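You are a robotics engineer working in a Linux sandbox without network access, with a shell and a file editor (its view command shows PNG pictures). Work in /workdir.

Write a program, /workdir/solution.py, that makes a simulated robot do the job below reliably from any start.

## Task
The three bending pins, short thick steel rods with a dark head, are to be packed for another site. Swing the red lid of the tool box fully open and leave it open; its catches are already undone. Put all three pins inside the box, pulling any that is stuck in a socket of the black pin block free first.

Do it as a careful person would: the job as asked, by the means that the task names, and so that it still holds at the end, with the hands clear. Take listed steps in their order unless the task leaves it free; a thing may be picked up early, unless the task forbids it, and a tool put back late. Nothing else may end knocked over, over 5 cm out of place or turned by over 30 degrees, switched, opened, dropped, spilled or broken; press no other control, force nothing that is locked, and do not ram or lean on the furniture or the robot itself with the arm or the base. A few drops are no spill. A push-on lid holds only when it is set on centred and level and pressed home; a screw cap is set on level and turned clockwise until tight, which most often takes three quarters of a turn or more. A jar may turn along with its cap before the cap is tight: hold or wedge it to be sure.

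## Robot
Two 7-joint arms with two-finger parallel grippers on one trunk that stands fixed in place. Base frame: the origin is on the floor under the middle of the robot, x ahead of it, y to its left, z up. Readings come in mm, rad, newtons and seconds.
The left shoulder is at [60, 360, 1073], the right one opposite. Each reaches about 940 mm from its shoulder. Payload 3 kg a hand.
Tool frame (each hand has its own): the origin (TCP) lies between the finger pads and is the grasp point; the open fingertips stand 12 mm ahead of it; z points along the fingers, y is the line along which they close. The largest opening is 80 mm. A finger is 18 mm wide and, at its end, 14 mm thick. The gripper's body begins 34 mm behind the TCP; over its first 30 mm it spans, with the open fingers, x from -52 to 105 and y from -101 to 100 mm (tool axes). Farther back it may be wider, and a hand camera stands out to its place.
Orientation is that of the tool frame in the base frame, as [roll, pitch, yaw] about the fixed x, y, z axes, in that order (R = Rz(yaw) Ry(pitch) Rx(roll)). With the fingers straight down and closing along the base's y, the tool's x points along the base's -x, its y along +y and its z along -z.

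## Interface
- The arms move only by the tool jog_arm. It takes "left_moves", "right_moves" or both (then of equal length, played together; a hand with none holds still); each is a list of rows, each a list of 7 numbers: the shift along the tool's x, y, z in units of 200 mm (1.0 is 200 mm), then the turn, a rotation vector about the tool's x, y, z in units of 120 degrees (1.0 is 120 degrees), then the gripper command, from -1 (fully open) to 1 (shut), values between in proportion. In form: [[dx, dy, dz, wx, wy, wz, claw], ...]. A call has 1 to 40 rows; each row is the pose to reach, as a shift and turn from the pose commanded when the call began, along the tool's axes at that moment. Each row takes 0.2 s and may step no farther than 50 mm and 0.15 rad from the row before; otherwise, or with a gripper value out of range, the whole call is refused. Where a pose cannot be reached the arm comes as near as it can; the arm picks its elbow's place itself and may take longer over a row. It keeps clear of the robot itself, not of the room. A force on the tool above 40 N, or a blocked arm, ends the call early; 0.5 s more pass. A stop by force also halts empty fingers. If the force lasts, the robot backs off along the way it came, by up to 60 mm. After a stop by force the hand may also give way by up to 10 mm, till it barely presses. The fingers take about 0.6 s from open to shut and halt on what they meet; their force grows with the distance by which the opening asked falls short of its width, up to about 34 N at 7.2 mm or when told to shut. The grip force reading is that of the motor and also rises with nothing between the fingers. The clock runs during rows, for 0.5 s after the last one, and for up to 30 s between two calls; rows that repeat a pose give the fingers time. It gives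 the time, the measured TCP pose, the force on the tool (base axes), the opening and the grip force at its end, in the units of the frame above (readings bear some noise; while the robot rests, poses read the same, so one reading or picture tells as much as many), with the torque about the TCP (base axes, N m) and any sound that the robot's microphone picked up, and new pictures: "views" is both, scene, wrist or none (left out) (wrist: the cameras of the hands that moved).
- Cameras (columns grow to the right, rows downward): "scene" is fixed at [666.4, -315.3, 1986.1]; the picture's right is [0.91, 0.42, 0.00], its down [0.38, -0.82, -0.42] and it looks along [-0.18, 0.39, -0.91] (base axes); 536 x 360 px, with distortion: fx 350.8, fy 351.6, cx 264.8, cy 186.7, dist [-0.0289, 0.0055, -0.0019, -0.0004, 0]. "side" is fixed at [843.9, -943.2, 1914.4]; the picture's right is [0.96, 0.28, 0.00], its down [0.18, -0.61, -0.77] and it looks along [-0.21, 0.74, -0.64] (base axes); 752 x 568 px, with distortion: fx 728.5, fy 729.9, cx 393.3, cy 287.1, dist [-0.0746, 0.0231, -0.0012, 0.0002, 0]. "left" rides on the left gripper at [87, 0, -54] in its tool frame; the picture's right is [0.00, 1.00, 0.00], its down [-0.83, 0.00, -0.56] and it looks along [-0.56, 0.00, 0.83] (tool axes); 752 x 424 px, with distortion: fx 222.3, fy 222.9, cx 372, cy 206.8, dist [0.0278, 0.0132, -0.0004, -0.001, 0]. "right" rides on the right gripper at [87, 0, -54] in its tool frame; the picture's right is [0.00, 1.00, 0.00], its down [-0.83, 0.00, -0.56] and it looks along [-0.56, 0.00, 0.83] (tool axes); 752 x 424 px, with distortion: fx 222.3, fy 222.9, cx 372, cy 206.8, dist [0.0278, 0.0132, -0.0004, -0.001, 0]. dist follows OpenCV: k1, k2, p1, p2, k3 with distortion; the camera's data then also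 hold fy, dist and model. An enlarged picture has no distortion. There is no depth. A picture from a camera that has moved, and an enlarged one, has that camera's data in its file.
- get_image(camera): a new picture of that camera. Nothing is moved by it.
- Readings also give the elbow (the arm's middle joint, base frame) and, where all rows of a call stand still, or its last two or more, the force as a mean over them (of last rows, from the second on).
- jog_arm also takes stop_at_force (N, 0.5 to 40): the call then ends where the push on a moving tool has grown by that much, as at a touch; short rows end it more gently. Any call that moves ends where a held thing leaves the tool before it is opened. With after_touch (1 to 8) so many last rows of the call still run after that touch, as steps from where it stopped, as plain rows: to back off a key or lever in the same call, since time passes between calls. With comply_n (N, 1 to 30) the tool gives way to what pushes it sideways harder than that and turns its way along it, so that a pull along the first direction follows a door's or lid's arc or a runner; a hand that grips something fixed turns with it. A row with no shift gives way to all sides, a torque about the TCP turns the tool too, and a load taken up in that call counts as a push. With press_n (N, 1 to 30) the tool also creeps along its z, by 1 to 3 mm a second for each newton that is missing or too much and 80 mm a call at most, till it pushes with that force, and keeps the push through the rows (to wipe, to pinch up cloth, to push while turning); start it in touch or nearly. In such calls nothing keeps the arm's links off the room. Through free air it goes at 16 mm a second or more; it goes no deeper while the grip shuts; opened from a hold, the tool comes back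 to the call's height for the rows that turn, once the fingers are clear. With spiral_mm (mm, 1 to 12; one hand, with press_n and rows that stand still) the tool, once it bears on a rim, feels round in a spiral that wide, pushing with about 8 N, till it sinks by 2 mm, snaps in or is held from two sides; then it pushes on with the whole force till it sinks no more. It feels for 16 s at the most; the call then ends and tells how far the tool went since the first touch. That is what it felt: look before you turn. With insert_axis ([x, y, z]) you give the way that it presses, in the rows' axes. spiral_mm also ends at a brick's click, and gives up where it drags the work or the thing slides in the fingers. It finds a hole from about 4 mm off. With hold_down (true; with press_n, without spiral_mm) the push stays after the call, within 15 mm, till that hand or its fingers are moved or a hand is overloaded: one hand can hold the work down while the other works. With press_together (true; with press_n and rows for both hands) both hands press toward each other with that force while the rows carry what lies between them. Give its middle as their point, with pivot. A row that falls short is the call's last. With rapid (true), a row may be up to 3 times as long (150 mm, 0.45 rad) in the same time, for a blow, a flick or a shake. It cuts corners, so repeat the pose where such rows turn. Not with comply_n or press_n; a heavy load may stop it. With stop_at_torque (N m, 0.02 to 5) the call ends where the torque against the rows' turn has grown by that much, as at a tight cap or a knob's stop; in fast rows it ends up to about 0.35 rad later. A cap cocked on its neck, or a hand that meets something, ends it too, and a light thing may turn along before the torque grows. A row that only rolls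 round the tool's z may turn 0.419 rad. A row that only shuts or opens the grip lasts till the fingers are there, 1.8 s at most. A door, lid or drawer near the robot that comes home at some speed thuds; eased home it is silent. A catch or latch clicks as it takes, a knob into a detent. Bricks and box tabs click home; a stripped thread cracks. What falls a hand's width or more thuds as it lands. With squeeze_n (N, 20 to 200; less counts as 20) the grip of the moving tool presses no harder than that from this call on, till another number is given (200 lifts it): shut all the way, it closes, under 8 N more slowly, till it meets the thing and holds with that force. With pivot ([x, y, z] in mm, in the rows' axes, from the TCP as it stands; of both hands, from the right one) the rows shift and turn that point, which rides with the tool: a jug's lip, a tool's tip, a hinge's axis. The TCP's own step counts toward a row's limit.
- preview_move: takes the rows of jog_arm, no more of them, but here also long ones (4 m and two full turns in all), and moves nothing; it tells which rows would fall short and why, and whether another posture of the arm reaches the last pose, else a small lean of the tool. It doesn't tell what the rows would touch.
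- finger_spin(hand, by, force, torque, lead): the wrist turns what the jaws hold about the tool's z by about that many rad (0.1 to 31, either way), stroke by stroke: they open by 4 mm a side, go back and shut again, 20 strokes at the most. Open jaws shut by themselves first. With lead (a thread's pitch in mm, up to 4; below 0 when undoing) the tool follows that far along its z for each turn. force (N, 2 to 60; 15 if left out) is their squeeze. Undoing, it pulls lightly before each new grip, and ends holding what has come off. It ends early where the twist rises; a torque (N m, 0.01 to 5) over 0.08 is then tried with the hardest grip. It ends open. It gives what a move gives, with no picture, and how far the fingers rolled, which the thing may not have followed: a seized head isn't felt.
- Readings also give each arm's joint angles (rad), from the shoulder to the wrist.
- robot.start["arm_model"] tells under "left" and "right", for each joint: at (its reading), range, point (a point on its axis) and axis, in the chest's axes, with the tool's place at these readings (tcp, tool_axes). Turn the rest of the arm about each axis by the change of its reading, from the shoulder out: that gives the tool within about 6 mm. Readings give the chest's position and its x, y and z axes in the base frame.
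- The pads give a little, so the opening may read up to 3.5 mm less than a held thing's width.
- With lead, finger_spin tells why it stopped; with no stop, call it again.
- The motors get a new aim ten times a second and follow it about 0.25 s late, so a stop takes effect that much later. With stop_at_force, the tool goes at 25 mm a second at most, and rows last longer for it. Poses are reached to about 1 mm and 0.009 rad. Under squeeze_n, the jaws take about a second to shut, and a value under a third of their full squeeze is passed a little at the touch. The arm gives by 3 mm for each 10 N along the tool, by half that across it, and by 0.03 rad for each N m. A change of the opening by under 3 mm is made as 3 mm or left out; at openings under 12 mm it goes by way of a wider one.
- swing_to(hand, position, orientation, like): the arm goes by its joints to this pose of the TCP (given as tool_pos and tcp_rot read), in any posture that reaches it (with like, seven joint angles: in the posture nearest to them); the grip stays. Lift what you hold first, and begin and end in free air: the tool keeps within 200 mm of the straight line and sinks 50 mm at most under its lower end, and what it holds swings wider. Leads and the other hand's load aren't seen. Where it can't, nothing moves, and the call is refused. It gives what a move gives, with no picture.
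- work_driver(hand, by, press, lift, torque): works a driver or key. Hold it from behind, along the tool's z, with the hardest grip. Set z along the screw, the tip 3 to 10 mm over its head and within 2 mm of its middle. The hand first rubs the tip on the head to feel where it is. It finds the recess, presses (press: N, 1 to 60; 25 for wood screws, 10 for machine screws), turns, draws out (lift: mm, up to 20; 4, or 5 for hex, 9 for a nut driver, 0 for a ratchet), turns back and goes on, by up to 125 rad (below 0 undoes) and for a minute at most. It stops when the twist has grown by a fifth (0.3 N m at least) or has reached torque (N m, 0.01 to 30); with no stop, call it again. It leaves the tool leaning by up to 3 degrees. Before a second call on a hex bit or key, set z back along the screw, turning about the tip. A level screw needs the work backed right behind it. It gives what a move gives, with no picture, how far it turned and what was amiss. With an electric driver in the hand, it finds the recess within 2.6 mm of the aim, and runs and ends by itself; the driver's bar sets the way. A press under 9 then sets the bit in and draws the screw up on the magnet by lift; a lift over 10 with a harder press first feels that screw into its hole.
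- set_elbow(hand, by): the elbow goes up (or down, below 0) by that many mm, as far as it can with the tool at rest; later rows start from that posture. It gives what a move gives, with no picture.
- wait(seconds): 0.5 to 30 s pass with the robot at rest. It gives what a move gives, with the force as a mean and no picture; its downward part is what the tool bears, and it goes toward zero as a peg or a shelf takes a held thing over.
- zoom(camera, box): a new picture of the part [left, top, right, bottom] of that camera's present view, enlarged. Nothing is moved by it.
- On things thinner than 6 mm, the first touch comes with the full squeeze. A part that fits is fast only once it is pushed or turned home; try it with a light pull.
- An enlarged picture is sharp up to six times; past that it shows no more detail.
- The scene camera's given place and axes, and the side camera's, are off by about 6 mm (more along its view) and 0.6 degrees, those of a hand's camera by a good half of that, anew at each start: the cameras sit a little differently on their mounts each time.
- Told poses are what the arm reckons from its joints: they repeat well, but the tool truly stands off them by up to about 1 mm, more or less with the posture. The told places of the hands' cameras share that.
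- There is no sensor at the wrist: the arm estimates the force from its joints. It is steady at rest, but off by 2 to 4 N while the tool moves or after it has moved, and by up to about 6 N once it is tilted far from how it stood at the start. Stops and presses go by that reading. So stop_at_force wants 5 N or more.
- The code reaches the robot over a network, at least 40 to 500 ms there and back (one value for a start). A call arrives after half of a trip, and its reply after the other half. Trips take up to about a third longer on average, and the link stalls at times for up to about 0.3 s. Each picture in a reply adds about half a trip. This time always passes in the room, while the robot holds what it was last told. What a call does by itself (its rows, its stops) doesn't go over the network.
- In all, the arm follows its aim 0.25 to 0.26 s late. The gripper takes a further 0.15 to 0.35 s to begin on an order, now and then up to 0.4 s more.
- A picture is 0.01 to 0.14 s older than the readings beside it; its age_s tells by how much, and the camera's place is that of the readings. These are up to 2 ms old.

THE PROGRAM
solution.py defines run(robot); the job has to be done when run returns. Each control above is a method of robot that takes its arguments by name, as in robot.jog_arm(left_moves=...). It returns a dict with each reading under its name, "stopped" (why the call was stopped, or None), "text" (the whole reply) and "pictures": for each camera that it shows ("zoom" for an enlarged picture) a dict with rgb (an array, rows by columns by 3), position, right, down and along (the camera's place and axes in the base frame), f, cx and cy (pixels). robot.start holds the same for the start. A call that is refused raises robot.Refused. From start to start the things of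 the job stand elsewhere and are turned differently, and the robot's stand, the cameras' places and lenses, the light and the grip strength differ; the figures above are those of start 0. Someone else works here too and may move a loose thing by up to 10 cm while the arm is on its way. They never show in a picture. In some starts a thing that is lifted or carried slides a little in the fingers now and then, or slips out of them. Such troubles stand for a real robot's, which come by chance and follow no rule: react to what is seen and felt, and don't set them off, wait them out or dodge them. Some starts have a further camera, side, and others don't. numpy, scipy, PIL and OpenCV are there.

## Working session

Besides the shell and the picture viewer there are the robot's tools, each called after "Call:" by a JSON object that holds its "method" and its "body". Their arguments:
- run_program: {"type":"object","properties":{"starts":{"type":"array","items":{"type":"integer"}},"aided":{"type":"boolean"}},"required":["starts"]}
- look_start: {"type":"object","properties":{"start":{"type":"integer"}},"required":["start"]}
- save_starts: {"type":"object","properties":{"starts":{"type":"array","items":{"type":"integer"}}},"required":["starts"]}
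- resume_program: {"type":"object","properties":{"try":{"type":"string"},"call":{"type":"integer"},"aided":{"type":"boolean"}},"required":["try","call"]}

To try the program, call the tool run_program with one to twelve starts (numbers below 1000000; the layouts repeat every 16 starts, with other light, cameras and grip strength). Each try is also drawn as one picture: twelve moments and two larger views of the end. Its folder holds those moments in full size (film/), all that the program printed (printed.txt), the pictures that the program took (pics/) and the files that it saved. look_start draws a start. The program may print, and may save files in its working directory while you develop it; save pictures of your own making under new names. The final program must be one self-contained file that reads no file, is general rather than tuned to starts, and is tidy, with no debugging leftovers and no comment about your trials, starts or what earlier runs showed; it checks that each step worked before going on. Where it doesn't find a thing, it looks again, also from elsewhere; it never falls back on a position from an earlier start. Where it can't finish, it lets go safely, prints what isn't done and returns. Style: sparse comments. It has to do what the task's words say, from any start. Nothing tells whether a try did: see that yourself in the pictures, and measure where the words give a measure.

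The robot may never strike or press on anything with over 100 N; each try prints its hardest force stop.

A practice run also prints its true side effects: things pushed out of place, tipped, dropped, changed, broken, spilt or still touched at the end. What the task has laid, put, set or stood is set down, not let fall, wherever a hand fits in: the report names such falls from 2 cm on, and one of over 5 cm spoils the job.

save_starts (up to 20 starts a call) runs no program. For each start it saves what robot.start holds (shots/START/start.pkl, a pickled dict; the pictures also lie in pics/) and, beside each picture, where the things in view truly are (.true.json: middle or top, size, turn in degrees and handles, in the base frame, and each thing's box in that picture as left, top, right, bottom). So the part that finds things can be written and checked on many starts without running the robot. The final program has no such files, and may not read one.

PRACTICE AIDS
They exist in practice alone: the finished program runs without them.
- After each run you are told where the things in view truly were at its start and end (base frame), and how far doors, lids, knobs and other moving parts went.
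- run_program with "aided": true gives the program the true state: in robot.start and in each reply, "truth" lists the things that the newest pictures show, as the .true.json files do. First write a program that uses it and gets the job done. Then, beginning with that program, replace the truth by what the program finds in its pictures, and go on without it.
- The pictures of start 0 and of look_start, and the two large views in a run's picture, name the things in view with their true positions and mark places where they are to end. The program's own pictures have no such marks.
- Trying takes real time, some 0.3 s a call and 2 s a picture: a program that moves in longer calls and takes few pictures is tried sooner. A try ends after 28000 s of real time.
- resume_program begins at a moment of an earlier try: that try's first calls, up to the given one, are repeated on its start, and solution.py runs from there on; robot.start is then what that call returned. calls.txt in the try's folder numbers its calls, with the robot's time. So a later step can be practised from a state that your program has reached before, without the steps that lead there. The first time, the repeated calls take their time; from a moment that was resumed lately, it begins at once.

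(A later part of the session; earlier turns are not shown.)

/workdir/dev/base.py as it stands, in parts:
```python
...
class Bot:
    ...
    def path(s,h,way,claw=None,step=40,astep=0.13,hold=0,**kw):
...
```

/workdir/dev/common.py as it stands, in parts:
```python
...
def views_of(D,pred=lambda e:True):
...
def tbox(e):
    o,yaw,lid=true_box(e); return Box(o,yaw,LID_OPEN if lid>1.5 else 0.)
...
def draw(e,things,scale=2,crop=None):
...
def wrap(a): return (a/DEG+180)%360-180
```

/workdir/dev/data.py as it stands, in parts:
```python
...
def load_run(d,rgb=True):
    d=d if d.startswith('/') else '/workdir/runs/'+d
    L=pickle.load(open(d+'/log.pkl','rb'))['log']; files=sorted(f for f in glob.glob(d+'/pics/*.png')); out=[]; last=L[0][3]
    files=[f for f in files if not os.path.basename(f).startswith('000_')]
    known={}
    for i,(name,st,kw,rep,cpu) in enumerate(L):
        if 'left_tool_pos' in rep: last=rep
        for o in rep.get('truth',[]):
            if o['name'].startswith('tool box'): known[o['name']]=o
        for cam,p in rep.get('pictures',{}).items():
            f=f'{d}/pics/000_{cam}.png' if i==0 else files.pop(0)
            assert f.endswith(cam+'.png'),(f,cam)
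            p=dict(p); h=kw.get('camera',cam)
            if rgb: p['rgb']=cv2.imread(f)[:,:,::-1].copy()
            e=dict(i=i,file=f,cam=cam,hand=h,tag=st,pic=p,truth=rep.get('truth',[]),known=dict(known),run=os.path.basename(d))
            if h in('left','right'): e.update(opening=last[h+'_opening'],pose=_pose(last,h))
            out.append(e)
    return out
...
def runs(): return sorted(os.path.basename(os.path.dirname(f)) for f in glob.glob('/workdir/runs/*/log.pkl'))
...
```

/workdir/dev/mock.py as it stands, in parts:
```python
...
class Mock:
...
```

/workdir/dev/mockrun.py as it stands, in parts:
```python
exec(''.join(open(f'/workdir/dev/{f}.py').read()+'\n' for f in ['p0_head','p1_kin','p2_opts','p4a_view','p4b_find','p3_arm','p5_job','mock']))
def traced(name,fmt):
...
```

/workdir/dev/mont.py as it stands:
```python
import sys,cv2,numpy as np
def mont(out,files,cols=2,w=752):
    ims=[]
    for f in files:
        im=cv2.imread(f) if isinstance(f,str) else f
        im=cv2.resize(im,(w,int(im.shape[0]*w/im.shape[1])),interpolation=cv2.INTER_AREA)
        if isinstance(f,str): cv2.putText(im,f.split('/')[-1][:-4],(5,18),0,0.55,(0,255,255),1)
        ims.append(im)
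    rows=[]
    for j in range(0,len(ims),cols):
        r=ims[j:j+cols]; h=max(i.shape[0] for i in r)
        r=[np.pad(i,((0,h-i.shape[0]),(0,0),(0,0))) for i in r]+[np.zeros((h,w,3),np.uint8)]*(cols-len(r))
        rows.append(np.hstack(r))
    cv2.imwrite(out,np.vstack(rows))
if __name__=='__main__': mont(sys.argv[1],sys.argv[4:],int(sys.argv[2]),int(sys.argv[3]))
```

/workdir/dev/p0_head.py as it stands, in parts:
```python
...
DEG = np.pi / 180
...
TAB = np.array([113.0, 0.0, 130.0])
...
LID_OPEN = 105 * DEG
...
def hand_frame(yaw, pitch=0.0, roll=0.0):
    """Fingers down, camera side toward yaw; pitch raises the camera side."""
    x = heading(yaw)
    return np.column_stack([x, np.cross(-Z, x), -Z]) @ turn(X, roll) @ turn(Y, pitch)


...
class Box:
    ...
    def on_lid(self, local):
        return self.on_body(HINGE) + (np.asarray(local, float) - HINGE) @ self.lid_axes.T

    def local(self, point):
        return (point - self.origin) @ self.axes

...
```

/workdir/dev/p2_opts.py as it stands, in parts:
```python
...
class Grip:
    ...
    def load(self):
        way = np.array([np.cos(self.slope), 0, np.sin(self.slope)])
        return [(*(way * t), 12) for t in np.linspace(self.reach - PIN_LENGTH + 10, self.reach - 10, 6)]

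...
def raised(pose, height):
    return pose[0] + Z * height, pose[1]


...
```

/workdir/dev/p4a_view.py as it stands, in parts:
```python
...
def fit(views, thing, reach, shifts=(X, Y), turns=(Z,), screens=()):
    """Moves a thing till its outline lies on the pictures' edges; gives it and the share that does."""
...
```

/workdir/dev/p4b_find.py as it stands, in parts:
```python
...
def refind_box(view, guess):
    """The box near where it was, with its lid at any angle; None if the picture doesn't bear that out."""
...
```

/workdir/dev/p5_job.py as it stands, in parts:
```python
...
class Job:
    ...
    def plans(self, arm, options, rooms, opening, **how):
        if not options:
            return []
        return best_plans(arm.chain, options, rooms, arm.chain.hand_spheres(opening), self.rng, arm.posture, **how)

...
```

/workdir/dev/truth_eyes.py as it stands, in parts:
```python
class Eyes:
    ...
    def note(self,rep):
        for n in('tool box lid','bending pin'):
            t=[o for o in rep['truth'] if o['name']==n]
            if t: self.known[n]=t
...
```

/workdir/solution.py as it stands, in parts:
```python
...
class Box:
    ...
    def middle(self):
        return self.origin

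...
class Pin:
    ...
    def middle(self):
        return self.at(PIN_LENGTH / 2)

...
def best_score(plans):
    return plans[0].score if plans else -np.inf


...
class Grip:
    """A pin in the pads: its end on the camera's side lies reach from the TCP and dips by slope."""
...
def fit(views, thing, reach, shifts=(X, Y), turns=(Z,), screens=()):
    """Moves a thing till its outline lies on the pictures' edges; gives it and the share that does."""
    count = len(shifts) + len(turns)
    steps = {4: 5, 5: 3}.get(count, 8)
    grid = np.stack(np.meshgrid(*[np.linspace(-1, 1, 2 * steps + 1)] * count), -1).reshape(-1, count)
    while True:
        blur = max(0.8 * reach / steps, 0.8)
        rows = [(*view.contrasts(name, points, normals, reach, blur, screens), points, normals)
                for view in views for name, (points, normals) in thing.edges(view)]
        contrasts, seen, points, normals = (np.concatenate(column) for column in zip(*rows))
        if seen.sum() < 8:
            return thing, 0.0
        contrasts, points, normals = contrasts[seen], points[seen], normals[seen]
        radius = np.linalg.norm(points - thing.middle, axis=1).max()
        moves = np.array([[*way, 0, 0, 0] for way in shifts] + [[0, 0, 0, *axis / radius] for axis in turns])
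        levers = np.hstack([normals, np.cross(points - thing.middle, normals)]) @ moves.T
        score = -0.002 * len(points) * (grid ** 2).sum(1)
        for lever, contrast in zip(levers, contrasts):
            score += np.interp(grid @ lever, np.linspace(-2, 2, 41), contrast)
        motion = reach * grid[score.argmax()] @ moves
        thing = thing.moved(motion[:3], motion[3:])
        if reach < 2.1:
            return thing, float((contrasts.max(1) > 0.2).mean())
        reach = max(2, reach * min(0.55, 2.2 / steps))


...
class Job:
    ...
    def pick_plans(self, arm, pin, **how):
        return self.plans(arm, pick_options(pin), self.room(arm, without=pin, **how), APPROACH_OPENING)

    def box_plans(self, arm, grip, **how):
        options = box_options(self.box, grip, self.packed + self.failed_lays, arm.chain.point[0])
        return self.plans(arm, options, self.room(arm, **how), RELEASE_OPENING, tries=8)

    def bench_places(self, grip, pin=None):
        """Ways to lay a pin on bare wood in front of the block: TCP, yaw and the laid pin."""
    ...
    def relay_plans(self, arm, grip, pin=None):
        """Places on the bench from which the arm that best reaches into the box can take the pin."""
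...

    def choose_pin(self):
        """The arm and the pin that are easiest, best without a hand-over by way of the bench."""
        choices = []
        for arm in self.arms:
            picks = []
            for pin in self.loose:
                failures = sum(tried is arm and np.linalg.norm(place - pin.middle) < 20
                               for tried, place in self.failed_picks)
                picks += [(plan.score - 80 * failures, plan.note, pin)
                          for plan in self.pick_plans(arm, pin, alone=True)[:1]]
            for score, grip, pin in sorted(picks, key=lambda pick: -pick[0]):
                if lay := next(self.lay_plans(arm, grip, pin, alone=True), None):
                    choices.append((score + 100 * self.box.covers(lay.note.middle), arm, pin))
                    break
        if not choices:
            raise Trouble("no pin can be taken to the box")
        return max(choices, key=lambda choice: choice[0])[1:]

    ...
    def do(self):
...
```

View /workdir/view/m_c.png

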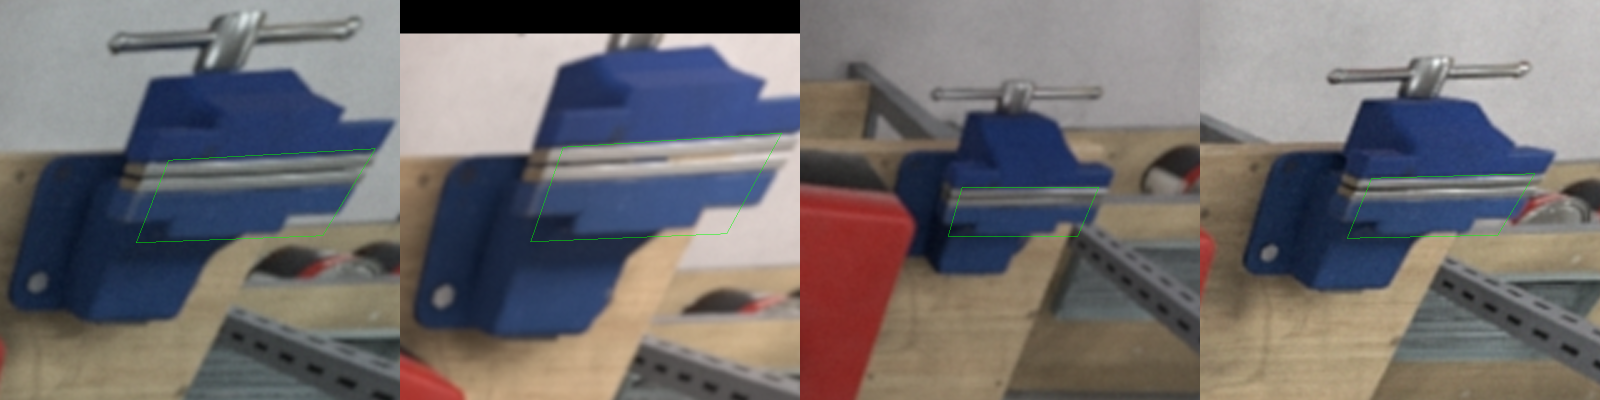

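```bash
cd /workdir; python3 dev/showlog.py 009_start211 32 99 | sed 's/attempt\/next_step\///' | cut -c1-210
```

```text
32  get_ l take_stock/find_box/look_at_box/look cpu0.0 [[748, -180, 965], [748, -80, 965], [570, -267, 910]]
33 80.6 swin l pick/travel cpu9.2 p[ 446  112 1345] F[-2 -1  1] op80.2 dq0.00
34 82.7 swin l pick/travel cpu0.0 p[ 513   54 1332] F[0 0 0] op80.2 dq0.24
35 84.5 swin l pick/travel cpu0.0 p[ 524  -52 1310] F[-1  1  0] op80.2 dq0.00
36 86.0 swin l pick/travel cpu0.0 p[ 422 -201 1309] F[1 0 0] op80.2 dq0.03
37 87.6 swin l pick/travel cpu0.0 p[ 570 -258 1028] F[ 0  0 -1] op80.2 dq0.04
38 90.6 jog_ l pick/set_fingers cpu0.0 p[ 570 -258 1028] F[ 0  0 -1] op42.2 n5
39  get_ l pick/aim_at_pin cpu0.0 [[748, -180, 965], [748, -80, 965], [570, -267, 910]]
40 94.0 jog_ l pick cpu0.2 p[ 570 -261  963] F[1 0 2] op42.2 n7
41  get_ l pick/aim_at_pin cpu0.0 [[748, -180, 965], [748, -80, 965], [570, -267, 910]]
42 96.8 jog_ l pick cpu0.2 p[ 570 -263  920] F[0 2 4] op41.8 n6
43 98.8 jog_ l pick/set_fingers cpu0.0 p[ 570 -263  918] F[-2  0  2] op18.2 n5
44 100.5 jog_ l pick/pull_free cpu0.0 p[ 570 -263  951] F[ 0  0 -2] op0.0 n10 STOP stopped in row 7 (left hand): the held thing left the tool; the commanded pose is now the measured one
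45 102.7 jog_ l pick/set_fingers cpu0.0 p[ 570 -263  951] F[ 0  0 -2] op41.4 n5
46 104.2 jog_ l pick cpu0.0 p[ 570 -264 1027] F[-2 -1  1] op41.4 n4
47 105.9 swin l take_stock/find_box/look_at_box/look/travel cpu0.4 p[ 475 -239 1194] F[ 0 -2  1] op41.4 dq0.08
48 107.8 swin l take_stock/find_box/look_at_box/look/travel cpu0.0 p[ 596  100 1345] F[1 0 1] op41.4 dq0.05
49 109.7 swin l take_stock/find_box/look_at_box/look/travel cpu0.0 p[ 594  174 1322] F[0 0 1] op41.4 dq0.02
50 111.1 swin l take_stock/find_box/look_at_box/look/travel cpu0.0 p[ 565  225 1301] F[0 1 0] op41.4 dq0.03
51 113.0 jog_ l take_stock/find_box/look_at_box/look/set_fingers cpu0.0 p[ 565  224 1301] F[-1  1  0] op79.4 n5
52  get_ l take_stock/find_box/look_at_box/look cpu0.0 [[748, -180, 965], [748, -80, 965], [575, -266, 911]]
53 115.7 swin l find_pins/look_over_bench/look/park/travel cpu0.3 p[ 444  406 1362] F[0 0 0] op79.4 dq0.02
54 118.0 swin l find_pins/look_over_bench/look/park/travel cpu0.0 p[ 281  470 1380] F[ 1 -1  1] op79.4 dq0.01
55 119.7 swin r find_pins/look_over_bench/look/travel cpu0.1 p[ 490 -263 1242] F[ 1 -1 -3] op80.2 dq0.01
56  get_ r find_pins/look_over_bench/look cpu0.0 [[748, -180, 965], [748, -80, 965], [575, -266, 911]]
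57 121.9 swin r find_pins/look_over_bench/look/travel cpu0.3 p[ 530 -302 1246] F[ 0  0 -1] op80.2 dq0.02
58 123.8 swin r find_pins/look_over_bench/look/travel cpu0.0 p[ 570 -344 1242] F[ 1  0 -2] op80.2 dq0.01
59  get_ r find_pins/look_over_bench/look cpu0.0 [[748, -180, 965], [748, -80, 965], [575, -266, 911]]
60 127.5 swin r find_pins/look_over_bench/look/travel cpu1.5 p[ 566 -291 1242] F[ 1  0 -2] op80.2 dq0.09
61 129.6 swin r find_pins/look_over_bench/look/travel cpu0.0 p[ 557 -238 1242] F[ 1 -1 -3] op80.2 dq0.09
62 131.8 swin r find_pins/look_over_bench/look/travel cpu0.0 p[ 542 -186 1242] F[0 0 0] op80.2 dq0.09
63  get_ r find_pins/look_over_bench/look cpu0.0 [[748, -180, 965], [748, -80, 965], [575, -266, 911]]
64 140.9 swin r pick/travel cpu7.5 p[ 575 -269 1024] F[ 2 -2 -2] op80.2 dq0.00
65 142.8 jog_ r pick/set_fingers cpu0.0 p[ 575 -269 1024] F[ 2 -2 -2] op42.2 n5
66  get_ r pick/aim_at_pin cpu0.0 [[748, -180, 965], [748, -80, 965], [575, -266, 911]]
67 146.3 jog_ r pick cpu0.2 p[ 575 -270  960] F[ 0  0 -1] op42.2 n7
68  get_ r pick/aim_at_pin cpu0.0 [[748, -180, 965], [748, -80, 965], [623, -320, 911]]
69 148.1 jog_ r pick/set_fingers cpu0.2 p[ 575 -270  960] F[ 0  0 -1] op42.2 n5
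70 149.4 jog_ r pick cpu0.0 p[ 575 -270 1024] F[ 1  1 -1] op42.2 n3
71 151.5 swin r find_pins/look_over_bench/look/travel cpu0.2 p[ 572 -299 1133] F[ 1  0 -1] op42.2 dq0.02
72 153.3 swin r find_pins/look_over_bench/look/travel cpu0.0 p[ 539 -330 1242] F[ 1  2 -2] op42.2 dq0.02
73 155.3 jog_ r find_pins/look_over_bench/look/set_fingers cpu0.0 p[ 539 -330 1242] F[ 1  1 -2] op80.2 n5
74  get_ r find_pins/look_over_bench/look cpu0.0 [[748, -180, 965], [748, -80, 965], [623, -320, 911]]
75 157.2 swin r find_pins/look_over_bench/look/travel cpu0.3 p[ 548 -199 1243] F[ 0 -1 -2] op80.2 dq0.01
76 159.3 swin r find_pins/look_over_bench/look/travel cpu0.0 p[ 519  -61 1242] F[1 1 0] op80.2 dq0.27
77  get_ r find_pins/look_over_bench/look cpu0.0 [[748, -180, 965], [748, -80, 965], [623, -320, 911]]
78 191.1 swin r pick/travel cpu46.1 p[ 541  -98 1262] F[1 1 0] op80.2 dq0.03
79 193.3 swin r pick/travel cpu0.0 p[ 559 -133 1278] F[ 1 -1  0] op80.2 dq0.04
80 194.8 swin r pick/travel cpu0.0 p[ 596  -80 1277] F[ 0 -1 -1] op80.2 dq0.03
81 195.9 swin r pick/travel cpu0.0 p[ 685 -110 1177] F[ 0 -1 -3] op80.2 dq0.04
82 197.2 swin r pick/travel cpu0.0 p[ 732 -109 1067] F[ 1 -1 -3] op80.2 dq0.00
83 199.1 jog_ r pick/set_fingers cpu0.0 p[ 732 -109 1067] F[ 2 -1 -4] op42.2 n5
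84  get_ r pick/aim_at_pin cpu0.0 [[748, -180, 965], [748, -80, 965], [623, -320, 911]]
85 201.4 jog_ r pick cpu0.0 p[ 739  -94 1032] F[ 2 -2 -3] op42.2 n4
86  get_ r pick/aim_at_pin cpu0.0 [[748, -180, 965], [748, -80, 965], [623, -320, 911]]
87 203.9 jog_ r pick cpu0.1 p[748 -79 995] F[ 2 -2 -4] op42.2 n6
88 205.9 jog_ r pick/set_fingers cpu0.0 p[748 -79 995] F[ 2 -2 -4] op18.6 n5
89 208.7 jog_ r pick/pull_free cpu0.0 p[ 748  -80 1050] F[ 1  1 -6] op18.6 n11
90 239.7 swin r attempt/let_go/lay/travel cpu34.6 p[ 747  -87 1091] F[ 2 -2 -5] op18.6 dq0.04
91 240.9 swin r attempt/let_go/lay/travel cpu0.0 p[ 769 -129 1066] F[ 0  0 -4] op18.6 dq0.01
92 242.6 swin r attempt/let_go/lay/travel cpu0.0 p[ 625 -150 1056] F[ 0  0 -4] op18.6 dq0.01
93 245.4 jog_ r attempt/let_go/lay cpu0.0 p[ 626 -150  996] F[ 1  0 -1] op0.0 n21 STOP stopped in row 9 (right hand): the held thing left the tool; the commanded pose is now the measured one
94 246.8 jog_ r attempt/let_go/lay cpu0.0 p[ 626 -150 1056] F[ 2  1 -3] op0.0 n4
95 248.2 swin r attempt/park/travel cpu0.1 p[ 575 -306 1200] F[1 0 0] op0.0 dq0.04
96 250.3 swin r attempt/park/travel cpu0.0 p[ 450 -418 1315] F[1 1 0] op0.0 dq0.01
97 252.5 swin r attempt/park/travel cpu0.0 p[ 281 -470 1380] F[ 1  1 -2] op0.0 dq0.01
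```

View /workdir/runs/009_start211/film.png

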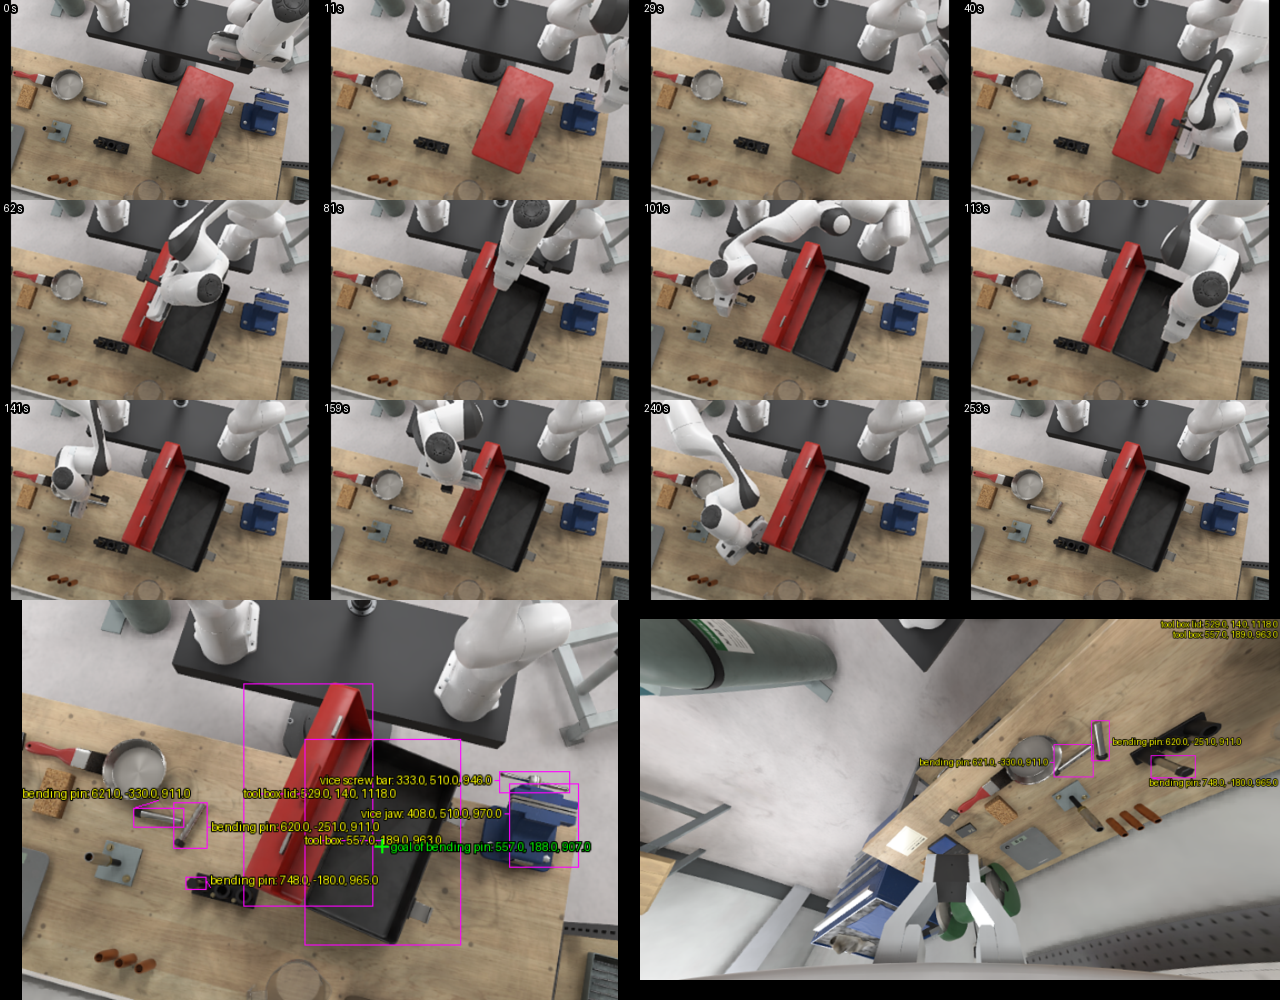

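```bash
cd /workdir; cat > dev/events.py <<'E'
import pickle,sys,numpy as np,glob
np.set_printoptions(precision=0,suppress=True,linewidth=200)
for d in sys.argv[1:]:
  for d in sorted(glob.glob('/workdir/runs/'+d)):
    L=pickle.load(open(d+'/log.pkl','rb'))['log']; print(d.split('/')[-1],'cpu',int(sum(x[4] for x in L)),'max',int(max(x[4] for x in L)))
    prev=L[0][3]; pins=None; line=''
    for i,(name,st,kw,rep,cpu) in enumerate(L):
        h=kw.get('hand') or kw.get('camera') or ('left' if 'left_moves' in kw else 'right')
        tag='/'.join(x for x in st.split('/') if x not in('do','jog','swing','g','view','attempt','next_step'))
        if 'refused' in rep: print('  ',i,tag,'REFUSED',rep['refused'][:150]); continue
        if h+'_opening' in rep:
            lost=14<prev[h+'_opening']<29 and rep[h+'_opening']<10
            if lost or rep.get('stopped'): print('  ',i,h[0],tag,'LOST' if lost else '',np.array(prev[h+'_tool_pos']),'->',np.array(rep[h+'_tool_pos']),np.array(rep[h+'_ft_force']),str(rep.get('stopped'))[:70])
            if name=='swing_to':
                dq=np.abs(np.array(kw['like'])-rep[h+'_joint angles']).max()
                if dq>0.4: print('  ',i,h[0],tag,'dq',round(dq,2))
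            snd=[x for x in rep.get('text','').split('\n') if 'heard' in x.lower() or 'sound' in x.lower() or 'thud' in x]
            if snd: print('  ',i,h[0],tag,snd)
            prev=rep
        if name=='get_image' and 'truth' in rep and ('aim_at' not in st):
            P=sorted(tuple(int(v) for v in o['centre']) for o in rep['truth'] if o['name']=='bending pin')
            if len(P)==3 and P!=pins: print('  ',i,h[0],tag.split('/')[0],P); pins=P
E
python3 dev/events.py '009_*' | cut -c1-200
```

```text
009_start208 cpu 24 max 3
   4 l take_stock [(620, -217, 910), (798, -130, 965), (798, -30, 965)]
   48 r lay [(569, 116, 1111), (620, -217, 910), (798, -30, 965)]
   52 r lay [(572, 111, 915), (620, -217, 910), (798, -30, 965)]
   64 r lay/travel LOST [ 607. -216.  967.] -> [ 642. -156. 1001.] [-0.  1.  1.] stopped (right hand): the held thing left the tool; the commanded pose
   70 l take_stock [(572, 111, 915), (627, -161, 911), (798, -30, 965)]
   92 r lay [(572, 111, 915), (614, 134, 1084), (798, -30, 965)]
   96 r lay [(572, 111, 915), (614, 135, 914), (798, -30, 965)]
   114 l lay [(572, 111, 915), (614, 135, 914), (701, 133, 1115)]
   118 l lay [(572, 111, 915), (614, 135, 914), (694, 133, 915)]
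009_start209 cpu 26 max 4
   5 l take_stock [(520, -267, 910), (698, -180, 965), (698, -80, 965)]
   60 r lay [(479, 37, 1112), (520, -267, 910), (698, -80, 965)]
   64 r lay [(473, 39, 915), (520, -267, 910), (698, -80, 965)]
   78 r lay [(449, 85, 1084), (473, 39, 915), (698, -80, 965)]
   82 r lay [(450, 86, 914), (473, 39, 915), (698, -80, 965)]
   100 r lay [(450, 86, 914), (473, 39, 915), (481, 153, 1111)]
   104 r lay [(450, 86, 914), (473, 39, 915), (476, 151, 914)]
009_start210 cpu 26 max 4
   4 l take_stock [(520, -267, 910), (698, -180, 965), (698, -80, 965)]
   52 r lay [(431, -250, 911), (498, 120, 1112), (698, -80, 965)]
   56 r lay [(431, -250, 911), (496, 126, 914), (698, -80, 965)]
   74 l lay [(496, 126, 914), (562, 257, 1084), (698, -80, 965)]
   78 l lay [(496, 126, 914), (562, 256, 915), (698, -80, 965)]
   94 r lay/travel dq 0.55
   98 r lay [(496, 126, 914), (512, 166, 1111), (562, 256, 915)]
   102 r lay [(496, 126, 914), (505, 165, 915), (562, 256, 915)]
009_start211 cpu 109 max 46
   5 l take_stock [(570, -267, 910), (748, -180, 965), (748, -80, 965)]
   44 l pick/pull_free LOST [ 570. -263.  918.] -> [ 570. -263.  951.] [ 0. -0. -2.] stopped in row 7 (left hand): the held thing left the tool; the comman
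   52 l take_stock [(575, -266, 911), (748, -180, 965), (748, -80, 965)]
   74 r find_pins [(623, -320, 911), (748, -180, 965), (748, -80, 965)]
   93 r let_go/lay LOST [ 625. -150. 1056.] -> [ 626. -150.  996.] [ 1.  0. -1.] stopped in row 9 (right hand): the held thing left the tool; the comma
009_start212 cpu 23 max 4
   6 l take_stock [(520, -217, 910), (698, -130, 965), (698, -30, 965)]
   49 r lay [(487, 170, 1111), (520, -217, 910), (698, -30, 965)]
   53 r lay [(492, 169, 915), (520, -217, 910), (698, -30, 965)]
   67 r lay [(492, 169, 915), (509, 218, 1111), (520, -217, 910)]
   71 r lay [(492, 169, 915), (513, 213, 915), (520, -217, 910)]
   87 r lay [(492, 169, 915), (513, 213, 915), (555, 245, 1086)]
   91 r lay [(492, 169, 915), (513, 213, 915), (557, 247, 915)]
009_start213 cpu 32 max 7
   3 l take_stock [(570, -317, 910), (748, -230, 965), (748, -130, 965)]
   43 l lay [(484, 221, 1113), (570, -317, 910), (748, -230, 965)]
   47 l lay [(486, 215, 914), (570, -317, 910), (748, -230, 965)]
   64 r lay [(486, 215, 914), (533, 231, 1111), (570, -317, 910)]
   68 r lay [(486, 215, 914), (528, 227, 914), (570, -317, 910)]
   79 r pick/pull_free LOST [ 570. -322.  914.] -> [ 570. -322.  963.] [-2.  1. -0.] stopped in row 10 (right hand): the held thing left the tool; the comm
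   88 l take_stock [(486, 215, 914), (528, 227, 914), (604, -312, 911)]
   108 r lay [(486, 215, 914), (528, 227, 914), (586, 218, 1087)]
   112 r lay [(486, 215, 914), (528, 227, 914), (587, 218, 915)]
009_start214 cpu 71 max 9
   5 l take_stock [(570, -317, 910), (748, -230, 965), (748, -130, 965)]
   49 r lay [(489, -210, 911), (570, -317, 910), (748, -130, 965)]
   66 lay/travel REFUSED it found no way there; nothing moved
   72 l lay [(528, 219, 1084), (570, -317, 910), (748, -130, 965)]
   76 l lay [(527, 219, 914), (570, -317, 910), (748, -130, 965)]
   92 r lay [(527, 219, 914), (550, -210, 910), (748, -130, 965)]
   115 r find_pins [(527, 219, 914), (604, -202, 911), (748, -130, 965)]
   132 r lay [(518, -208, 910), (527, 219, 914), (748, -130, 965)]
   153 l lay [(527, 219, 914), (600, 185, 1083), (748, -130, 965)]
   157 l lay [(527, 219, 914), (599, 185, 914), (748, -130, 965)]
   177 r lay [(527, 219, 914), (550, -207, 911), (599, 185, 914)]
   196 l lay [(527, 219, 914), (599, 185, 914), (645, 169, 1084)]
   200 l lay [(527, 219, 914), (599, 185, 914), (645, 169, 914)]
009_start215 cpu 115 max 3
   4 l take_stock [(570, -317, 910), (748, -230, 965), (748, -130, 965)]
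   291 l open_lid/ease_lid_down  [ 479.  437. 1253.] -> [ 477.  430. 1252.] [ 1. -4.  2.] stopped in row 6 (left hand): the force on the tool passed its limit a
```

```bash
cd /workdir/dev; cat > replay.py <<'E'
import pickle,glob,os,cv2,sys,numpy as np,time
np.set_printoptions(precision=2,suppress=True,linewidth=170)
class Halt(BaseException): pass
class Replay:
    class Refused(Exception): pass
    def __init__(s,d,stop):
        d='/workdir/runs/'+d; s.L=pickle.load(open(d+'/log.pkl','rb'))['log']; s.stop=stop; s.i=0
        files=[f for f in sorted(glob.glob(d+'/pics/*.png')) if not os.path.basename(f).startswith('000_')]
        for i,(name,st,kw,rep,cpu) in enumerate(s.L):
            for cam,p in rep.get('pictures',{}).items():
                f=f'{d}/pics/000_{cam}.png' if i==0 else files.pop(0)
                if i<=stop: p['rgb']=cv2.imread(f)[:,:,::-1].copy()
        s.start=s.L[0][3]
    def __getattr__(s,name):
        def g(**kw):
            s.i+=1
            if s.i>s.stop: raise Halt
            n,st,k,rep,cpu=s.L[s.i]; assert n==name,(s.i,n,name)
            if 'refused' in rep: raise s.Refused(rep['refused'])
            return rep
        return g
def replay(d,stop,halt_in=None):
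    """Job as it was after call stop; halts at the next call or on entering the method halt_in."""
    import types
    m=types.ModuleType('sol'); sys.modules['sol']=m; G=m.__dict__
    exec(open(f'/workdir/runs/{d}/solution.py').read(),G)
    R=Replay(d,stop); job=G['Job'](R)
    if halt_in:
        f=getattr(G['Job'],halt_in)
        def h(self,*a,**k):
            if R.i>=stop: raise Halt
            return f(self,*a,**k)
        setattr(G['Job'],halt_in,h)
    try: job.do()
    except Halt: pass
    if halt_in: setattr(G['Job'],halt_in,f)
    return job,G
E
cat > t_r1.py <<'E'
from replay import *
job,G=replay('009_start211',77,'choose_pin'); globals().update({k:v for k,v in G.items() if not k.startswith('__')})
print(job.box,job.loose)
level=Grip(0.,57.5)
for arm in job.arms: print(arm.side,[round(best_score(job.box_plans(arm,level,alone=True)),1) for _ in range(2)])
for pin in job.loose:
    pl=job.bench_places(level,pin); print(pin.middle,'spots',sorted({tuple(p[2].middle[:2].round()) for p in pl}))
    for arm in job.arms:
        P=job.pick_plans(arm,pin,alone=True); print('   ',arm.side,[(round(p.score),round(p.gap),p.note) for p in P[:1]])
        if P: print('       relay',[(round(p.score),round(p.gap),p.note.middle) for p in job.relay_plans(arm,P[0].note,pin)[:3]])
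print(job.worktop.spots[job.worktop.spots[:,1]>-500][:,:2].tolist())
E
time python3 t_r1.py 2>&1 | cut -c1-900
```

```text
Trouble: the pin slipped out of the fingers
Trouble: the pin is not where it was
Box(origin=array([558.5 , 190.82, 900.  ]), yaw=np.float64(1.3944641307240158), lid=1.8325957145940461) [Pin(top=array([ 748.44, -179.62, 1023.  ]), way=array([-0., -0., -1.])), Pin(top=array([ 748.44,  -79.62, 1023.  ]), way=array([-0., -0., -1.])), Pin(top=array([ 623.27, -376.77,  911.  ]), way=array([-0.,  1.,  0.]))]
right [-inf, -inf]
left [np.float64(27.6), np.float64(28.2)]
[ 748.44 -179.62  965.5 ] spots [(np.float64(490.0), np.float64(-240.0)), (np.float64(490.0), np.float64(-210.0)), (np.float64(490.0), np.float64(-180.0)), (np.float64(490.0), np.float64(-150.0)), (np.float64(490.0), np.float64(-120.0)), (np.float64(490.0), np.float64(-90.0)), (np.float64(490.0), np.float64(-60.0)), (np.float64(490.0), np.float64(-30.0)), (np.float64(490.0), np.float64(0.0)), (np.float64(520.0), np.float64(-240.0)), (np.float64(520.0), np.float64(-210.0)), (np.float64(520.0), np.float64(-180.0)), (np.float64(520.0), np.float64(-150.0)), (np.float64(520.0), np.float64(-120.0)), (np.float64(520.0), np.float64(-90.0)), (np.float64(520.0), np.float64(-60.0)), (np.float64(520.0), np.float64(-30.0)), (np.float64(520.0), np.float64(0.0)), (np.float64(550.0), np.float64(-180.0)), (np.float64(550.0), np.float64(-150.0)), (np.float64(550.0), np.float64(-120.0)), (np.float64(550.0)
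    right [(32, 14, Grip(slope=1.1344640137963142, reach=87.0, head_first=False))]
       relay []
    left []
[748.44 -79.62 965.5 ] spots [(np.float64(490.0), np.float64(-240.0)), (np.float64(490.0), np.float64(-210.0)), (np.float64(490.0), np.float64(-180.0)), (np.float64(490.0), np.float64(-150.0)), (np.float64(490.0), np.float64(-120.0)), (np.float64(490.0), np.float64(-90.0)), (np.float64(490.0), np.float64(-60.0)), (np.float64(490.0), np.float64(-30.0)), (np.float64(490.0), np.float64(0.0)), (np.float64(520.0), np.float64(-240.0)), (np.float64(520.0), np.float64(-210.0)), (np.float64(520.0), np.float64(-180.0)), (np.float64(520.0), np.float64(-150.0)), (np.float64(520.0), np.float64(-120.0)), (np.float64(520.0), np.float64(-90.0)), (np.float64(520.0), np.float64(-60.0)), (np.float64(520.0), np.float64(-30.0)), (np.float64(520.0), np.float64(0.0)), (np.float64(550.0), np.float64(-180.0)), (np.float64(550.0), np.float64(-150.0)), (np.float64(550.0), np.float64(-120.0)), (np.float64(550.0), n
    right [(30, 14, Grip(slope=1.1344640137963142, reach=87.0, head_first=False))]
       relay []
    left []
[ 623.   -319.27  911.  ] spots [(np.float64(490.0), np.float64(-240.0)), (np.float64(490.0), np.float64(-210.0)), (np.float64(490.0), np.float64(-180.0)), (np.float64(490.0), np.float64(-150.0)), (np.float64(490.0), np.float64(-120.0)), (np.float64(490.0), np.float64(-90.0)), (np.float64(490.0), np.float64(-60.0)), (np.float64(490.0), np.float64(-30.0)), (np.float64(490.0), np.float64(0.0)), (np.float64(520.0), np.float64(-240.0)), (np.float64(520.0), np.float64(-210.0)), (np.float64(520.0), np.float64(-180.0)), (np.float64(520.0), np.float64(-150.0)), (np.float64(520.0), np.float64(-120.0)), (np.float64(520.0), np.float64(-90.0)), (np.float64(520.0), np.float64(-60.0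)), (np.float64(520.0), np.float64(-30.0)), (np.float64(520.0), np.float64(0.0)), (np.float64(550.0), np.float64(-240.0)), (np.float64(550.0), np.float64(-210.0)), (np.float64(550.0), np.float64(-180.0)), (np.float64(550.0)
    right [(32, 14, Grip(slope=0.0, reach=60, head_first=False))]
       relay [(50, 14, array([ 490., -240.,  911.])), (50, 14, array([ 490., -240.,  911.]))]
    left []
[[490.0, -240.0], [490.0, -210.0], [490.0, -180.0], [490.0, -150.0], [490.0, -120.0], [490.0, -90.0], [490.0, -60.0], [490.0, -30.0], [490.0, 0.0], [520.0, -240.0], [520.0, -210.0], [520.0, -180.0], [520.0, -150.0], [520.0, -120.0], [520.0, -90.0], [520.0, -60.0], [520.0, -30.0], [520.0, 0.0], [550.0, -240.0], [550.0, -210.0], [550.0, -180.0], [550.0, -150.0], [550.0, -120.0], [550.0, -90.0], [550.0, -60.0], [550.0, -30.0], [550.0, 0.0], [580.0, -240.0], [580.0, -210.0], [580.0, -180.0], [580.0, -150.0], [580.0, -120.0], [580.0, -90.0], [580.0, -60.0], [580.0, -30.0], [610.0, -270.0], [610.0, -240.0], [610.0, -210.0], [610.0, -180.0], [610.0, -150.0], [610.0, -120.0], [610.0, -90.0], [610.0, -60.0], [610.0, -30.0], [610.0, 390.0], [640.0, -270.0], [640.0, -240.0], [640.0, -210.0], [640.0, -180.0], [640.0, -150.0], [640.0, -120.0], [640.0, -90.0], [640.0, -60.0], [640.0, -30.0], [640.0, 3
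real	0m44.903s
user	0m43.579s
sys	0m0.922s
```

```bash
cd /workdir/dev; cat > t_map.py <<'E'
exec(''.join(open(f'/workdir/dev/{f}.py').read()+'\n' for f in ['p0_head','p1_kin','p2_opts','p4a_view','p4b_find','p3_arm','p5_job','mock']))
for lay in map(int,sys.argv[1:]):
    M=Mock(lay); job=Job(M); job.box=replace(M.box,lid=LID_OPEN); job.block=M.block; arm=job.arms[1]; k=M.block.origin
    room=job.room(arm,alone=True)
    xs=range(-290,-100,40); print('layout',lay,'x rel',list(xs))
    for y in range(100,-170,-35):
        row=[]
        for x in xs:
            res=[]
            for variants in ([(0,0)],[(p,r) for p in(0,10,20) for r in(0,-12,12)],[(p,r) for p in(-10,0,15,30) for r in(0,-20,20)]):
                opts=[]
                for yaw in np.arange(0,360,45)*DEG:
                    for p,r in variants:
                        g=(k+[x,y,14+.14*abs(p)+.3*abs(r)],hand_frame(yaw,p*DEG,r*DEG)); opts.append((0,[raised(g,110),raised(g,45),g],(round(yaw/DEG),p,r)))
                P=job.plans(arm,opts,room,42,tries=4,keep=999); P=[p for p in P if p.gap>8]
                res.append(len({p.note[0] for p in P}))
            row.append(''.join(map(str,res))+(str(P[0].note).replace(' ','') if P else '').ljust(14))
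        print(str(y).rjust(5),*row)
E
python3 t_map.py 3 > /tmp/a.txt & python3 t_map.py 6 > /tmp/b.txt; wait; cat /tmp/a.txt /tmp/b.txt
```

```text
layout 3 x rel [-290, -250, -210, -170, -130]
  100 000               000               000               000               000              
   65 001(90,30,-20)    000               000               000               000              
   30 002(135,30,-20)   011(225,-10,-20)  001(45,30,20)     001(315,-10,20)   001(45,30,0)     
   -5 014(180,15,-20)   024(45,30,20)     034(180,0,-20)    003(90,30,-20)    011(0,30,20)     
  -40 046(90,15,0)      056(0,15,20)      044(0,30,20)      034(0,30,20)      004(135,-10,-20) 
  -75 258(90,30,-20)    066(180,-10,-20)  223(225,0,0)      054(0,15,0)       022(45,30,-20)   
 -110 076(135,0,-20)    475(180,0,0)      555(45,30,-20)    037(90,-10,-20)   015(45,30,-20)   
 -145 277(45,30,-20)    577(90,-10,-20)   047(180,-10,20)   036(45,15,-20)    012(0,30,0)      
layout 6 x rel [-290, -250, -210, -170, -130]
  100 000               000               000               000               000              
   65 015(225,-10,-20)  015(45,15,20)     015(45,30,20)     001(45,30,20)     000              
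   30 357(90,30,-20)    167(180,-10,-20)  366(135,0,-20)    156(0,15,20)      024(90,15,-20)   
   -5 377(135,15,-20)   177(135,0,-20)    577(135,-10,-20)  476(225,-10,20)   044(225,-10,20)  
  -40 677(135,0,-20)    577(180,-10,0)    587(180,-10,0)    058(135,-10,-20)  027(0,30,0)      
  -75 467(90,0,0)       578(45,30,-20)    056(90,0,-20)     045(0,30,0)       015(45,15,-20)   
 -110 278(135,-10,0)    057(90,-10,-20)   058(225,0,20)     027(315,30,20)    001(315,30,20)   
 -145 048(0,15,-20)     056(225,15,20)    015(0,30,-20)     001(0,30,-20)     000              
```

```bash
cd /workdir/dev; python3 showlog.py 009_start209 14 34 | sed 's/attempt\/next_step\///' | cut -c1-150; cat > t_tab2.py <<'E'
exec(open('/workdir/dev/common.py').read())
ims=[]
for r in [x for x in runs() if x>='009']:
    D=views_of(load_run(r)); out=[]
    last=None
    for e in D:
        if e['i']>40: break
        if 'look_at_box' in e['tag']:
            last=refind_box(e['view'],tbox(e)); t=tbox(e)
            out.append(f"B{t.local(last.origin)[:2].round(1)}{wrap(last.yaw-t.yaw):.1f}")
        if 'reach_for_tab' in e['tag'] and not last.lid:
            t=tbox(e); b,s=fit([e['view']],last,12,turns=())
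            out.append(f"{e['i']}:{s:.2f}{t.local(b.on_lid(TAB))[:2]-TAB[:2]}")
            if r.endswith('209'): ims.append(draw(e,[b],1))
            last=b
    print(r,*out)
mont('/workdir/view/m_c.png',ims[:4],2,750)
E
python3 t_tab2.py
```

```text
14  get_ r open_lid/reach_for_tab cpu0.0 [[698, -180, 965], [698, -80, 965], [520, -267, 910]]
15 29.4 jog_ r open_lid/reach_for_tab cpu0.1 p[ 325  116 1086] F[ 0 -1  1] op80.1 n4
16  get_ r open_lid/reach_for_tab cpu0.0 [[698, -180, 965], [698, -80, 965], [520, -267, 910]]
17 31.4 jog_ r open_lid/set_fingers cpu0.1 p[ 325  116 1086] F[ 0 -1  1] op80.1 n5
18 33.1 jog_ r open_lid cpu0.0 p[ 280  117 1164] F[ 0 -2  1] op80.1 n4
19 35.1 swin r take_stock/find_box/look_at_box/look/park/travel cpu0.2 p[ 436 -212 1302] F[-1  0 -2] op80.1 dq0.01
20 36.9 swin r take_stock/find_box/look_at_box/look/park/travel cpu0.0 p[ 280 -471 1380] F[ 0  0 -2] op80.1 dq0.02
21 38.8 swin l take_stock/find_box/look_at_box/look/travel cpu0.2 p[ 411  333 1341] F[0 1 1] op80.1 dq0.03
22 40.6 swin l take_stock/find_box/look_at_box/look/travel cpu0.0 p[ 436  113 1280] F[-1  1  1] op80.1 dq0.04
23  get_ l take_stock/find_box/look_at_box/look cpu0.0 [[698, -180, 965], [698, -80, 965], [520, -267, 910]]
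24 44.4 swin l open_lid/park/travel cpu1.2 p[ 410  328 1341] F[0 0 1] op80.1 dq0.02
25 46.1 swin l open_lid/park/travel cpu0.0 p[ 280  470 1380] F[-1  1  1] op80.1 dq0.01
26 48.3 swin r open_lid/travel cpu0.5 p[ 456 -217 1279] F[ 0 -2 -1] op80.1 dq0.02
27 50.0 swin r open_lid/travel cpu0.0 p[ 307  115 1112] F[ 0 -2  0] op80.1 dq0.05
28  get_ r open_lid/reach_for_tab cpu0.0 [[698, -180, 965], [698, -80, 965], [520, -267, 910]]
29 52.3 jog_ r open_lid/reach_for_tab cpu0.1 p[ 324  116 1086] F[-1 -2  1] op80.1 n4
30  get_ r open_lid/reach_for_tab cpu0.0 [[698, -180, 965], [698, -80, 965], [520, -267, 910]]
31 55.8 jog_ r open_lid/reach_for_tab cpu0.1 p[ 354  116 1034] F[-1 -2  0] op80.1 n6
32 58.3 jog_ r open_lid/set_fingers cpu0.0 p[ 354  115 1034] F[-1 -6  1] op70.0 n5
33 62.2 jog_ r open_lid cpu0.0 p[ 371  116 1112] F[-2 -3 -4] op70.0 n7
34 66.2 jog_ r open_lid cpu0.0 p[ 415  115 1181] F[-1 -4  0] op70.0 n7
009_start208 B[ 0.7 -1.8]0.1 13:0.81[-1.34 -0.61] 15:0.78[-0.93 -1.28] B[2.4 0.7]0.0
009_start209 B[ 0.8 -0.3]-0.2 14:0.77[-2.2  -3.01] 16:0.65[-1.42 -0.52] B[ 0.6 -0.7]-0.2 28:0.77[-1.72 -2.36] 30:0.68[-1.28 -3.59]
009_start210 B[-0.1 -1.9]0.1 13:0.99[-1.51  0.94] 15:1.00[-1.33 -0.75] B[-1. -1.]0.1
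009_start211 B[ 0.6 -2. ]-0.1 17:0.77[-0.07  1.08] 19:0.67[-0.28  1.38] B[ 4.4 -1.4]-1.2
009_start212 B[-9.9  3.8]-0.7 18:0.74[-0.79 -1.29] 20:0.72[-1.04 -1.13] B[-0.   1.4]0.2
009_start213 B[ 0.6 -1.8]-0.4 15:0.78[-1.28 -1.1 ] 17:1.00[-1.97 -1.07] B[3.5 1.2]-0.3
009_start214 B[-0.9  0.2]0.2 17:0.77[0.22 1.4 ] 19:0.99[-0.51  1.44] B[ 0.5 -0.6]-0.2
009_start215 B[ 0.3 -0.3]0.2 15:0.79[-0.89 -0.46] 17:0.81[-1.61 -1.52] B[-0.1  1.1]-0.3
```

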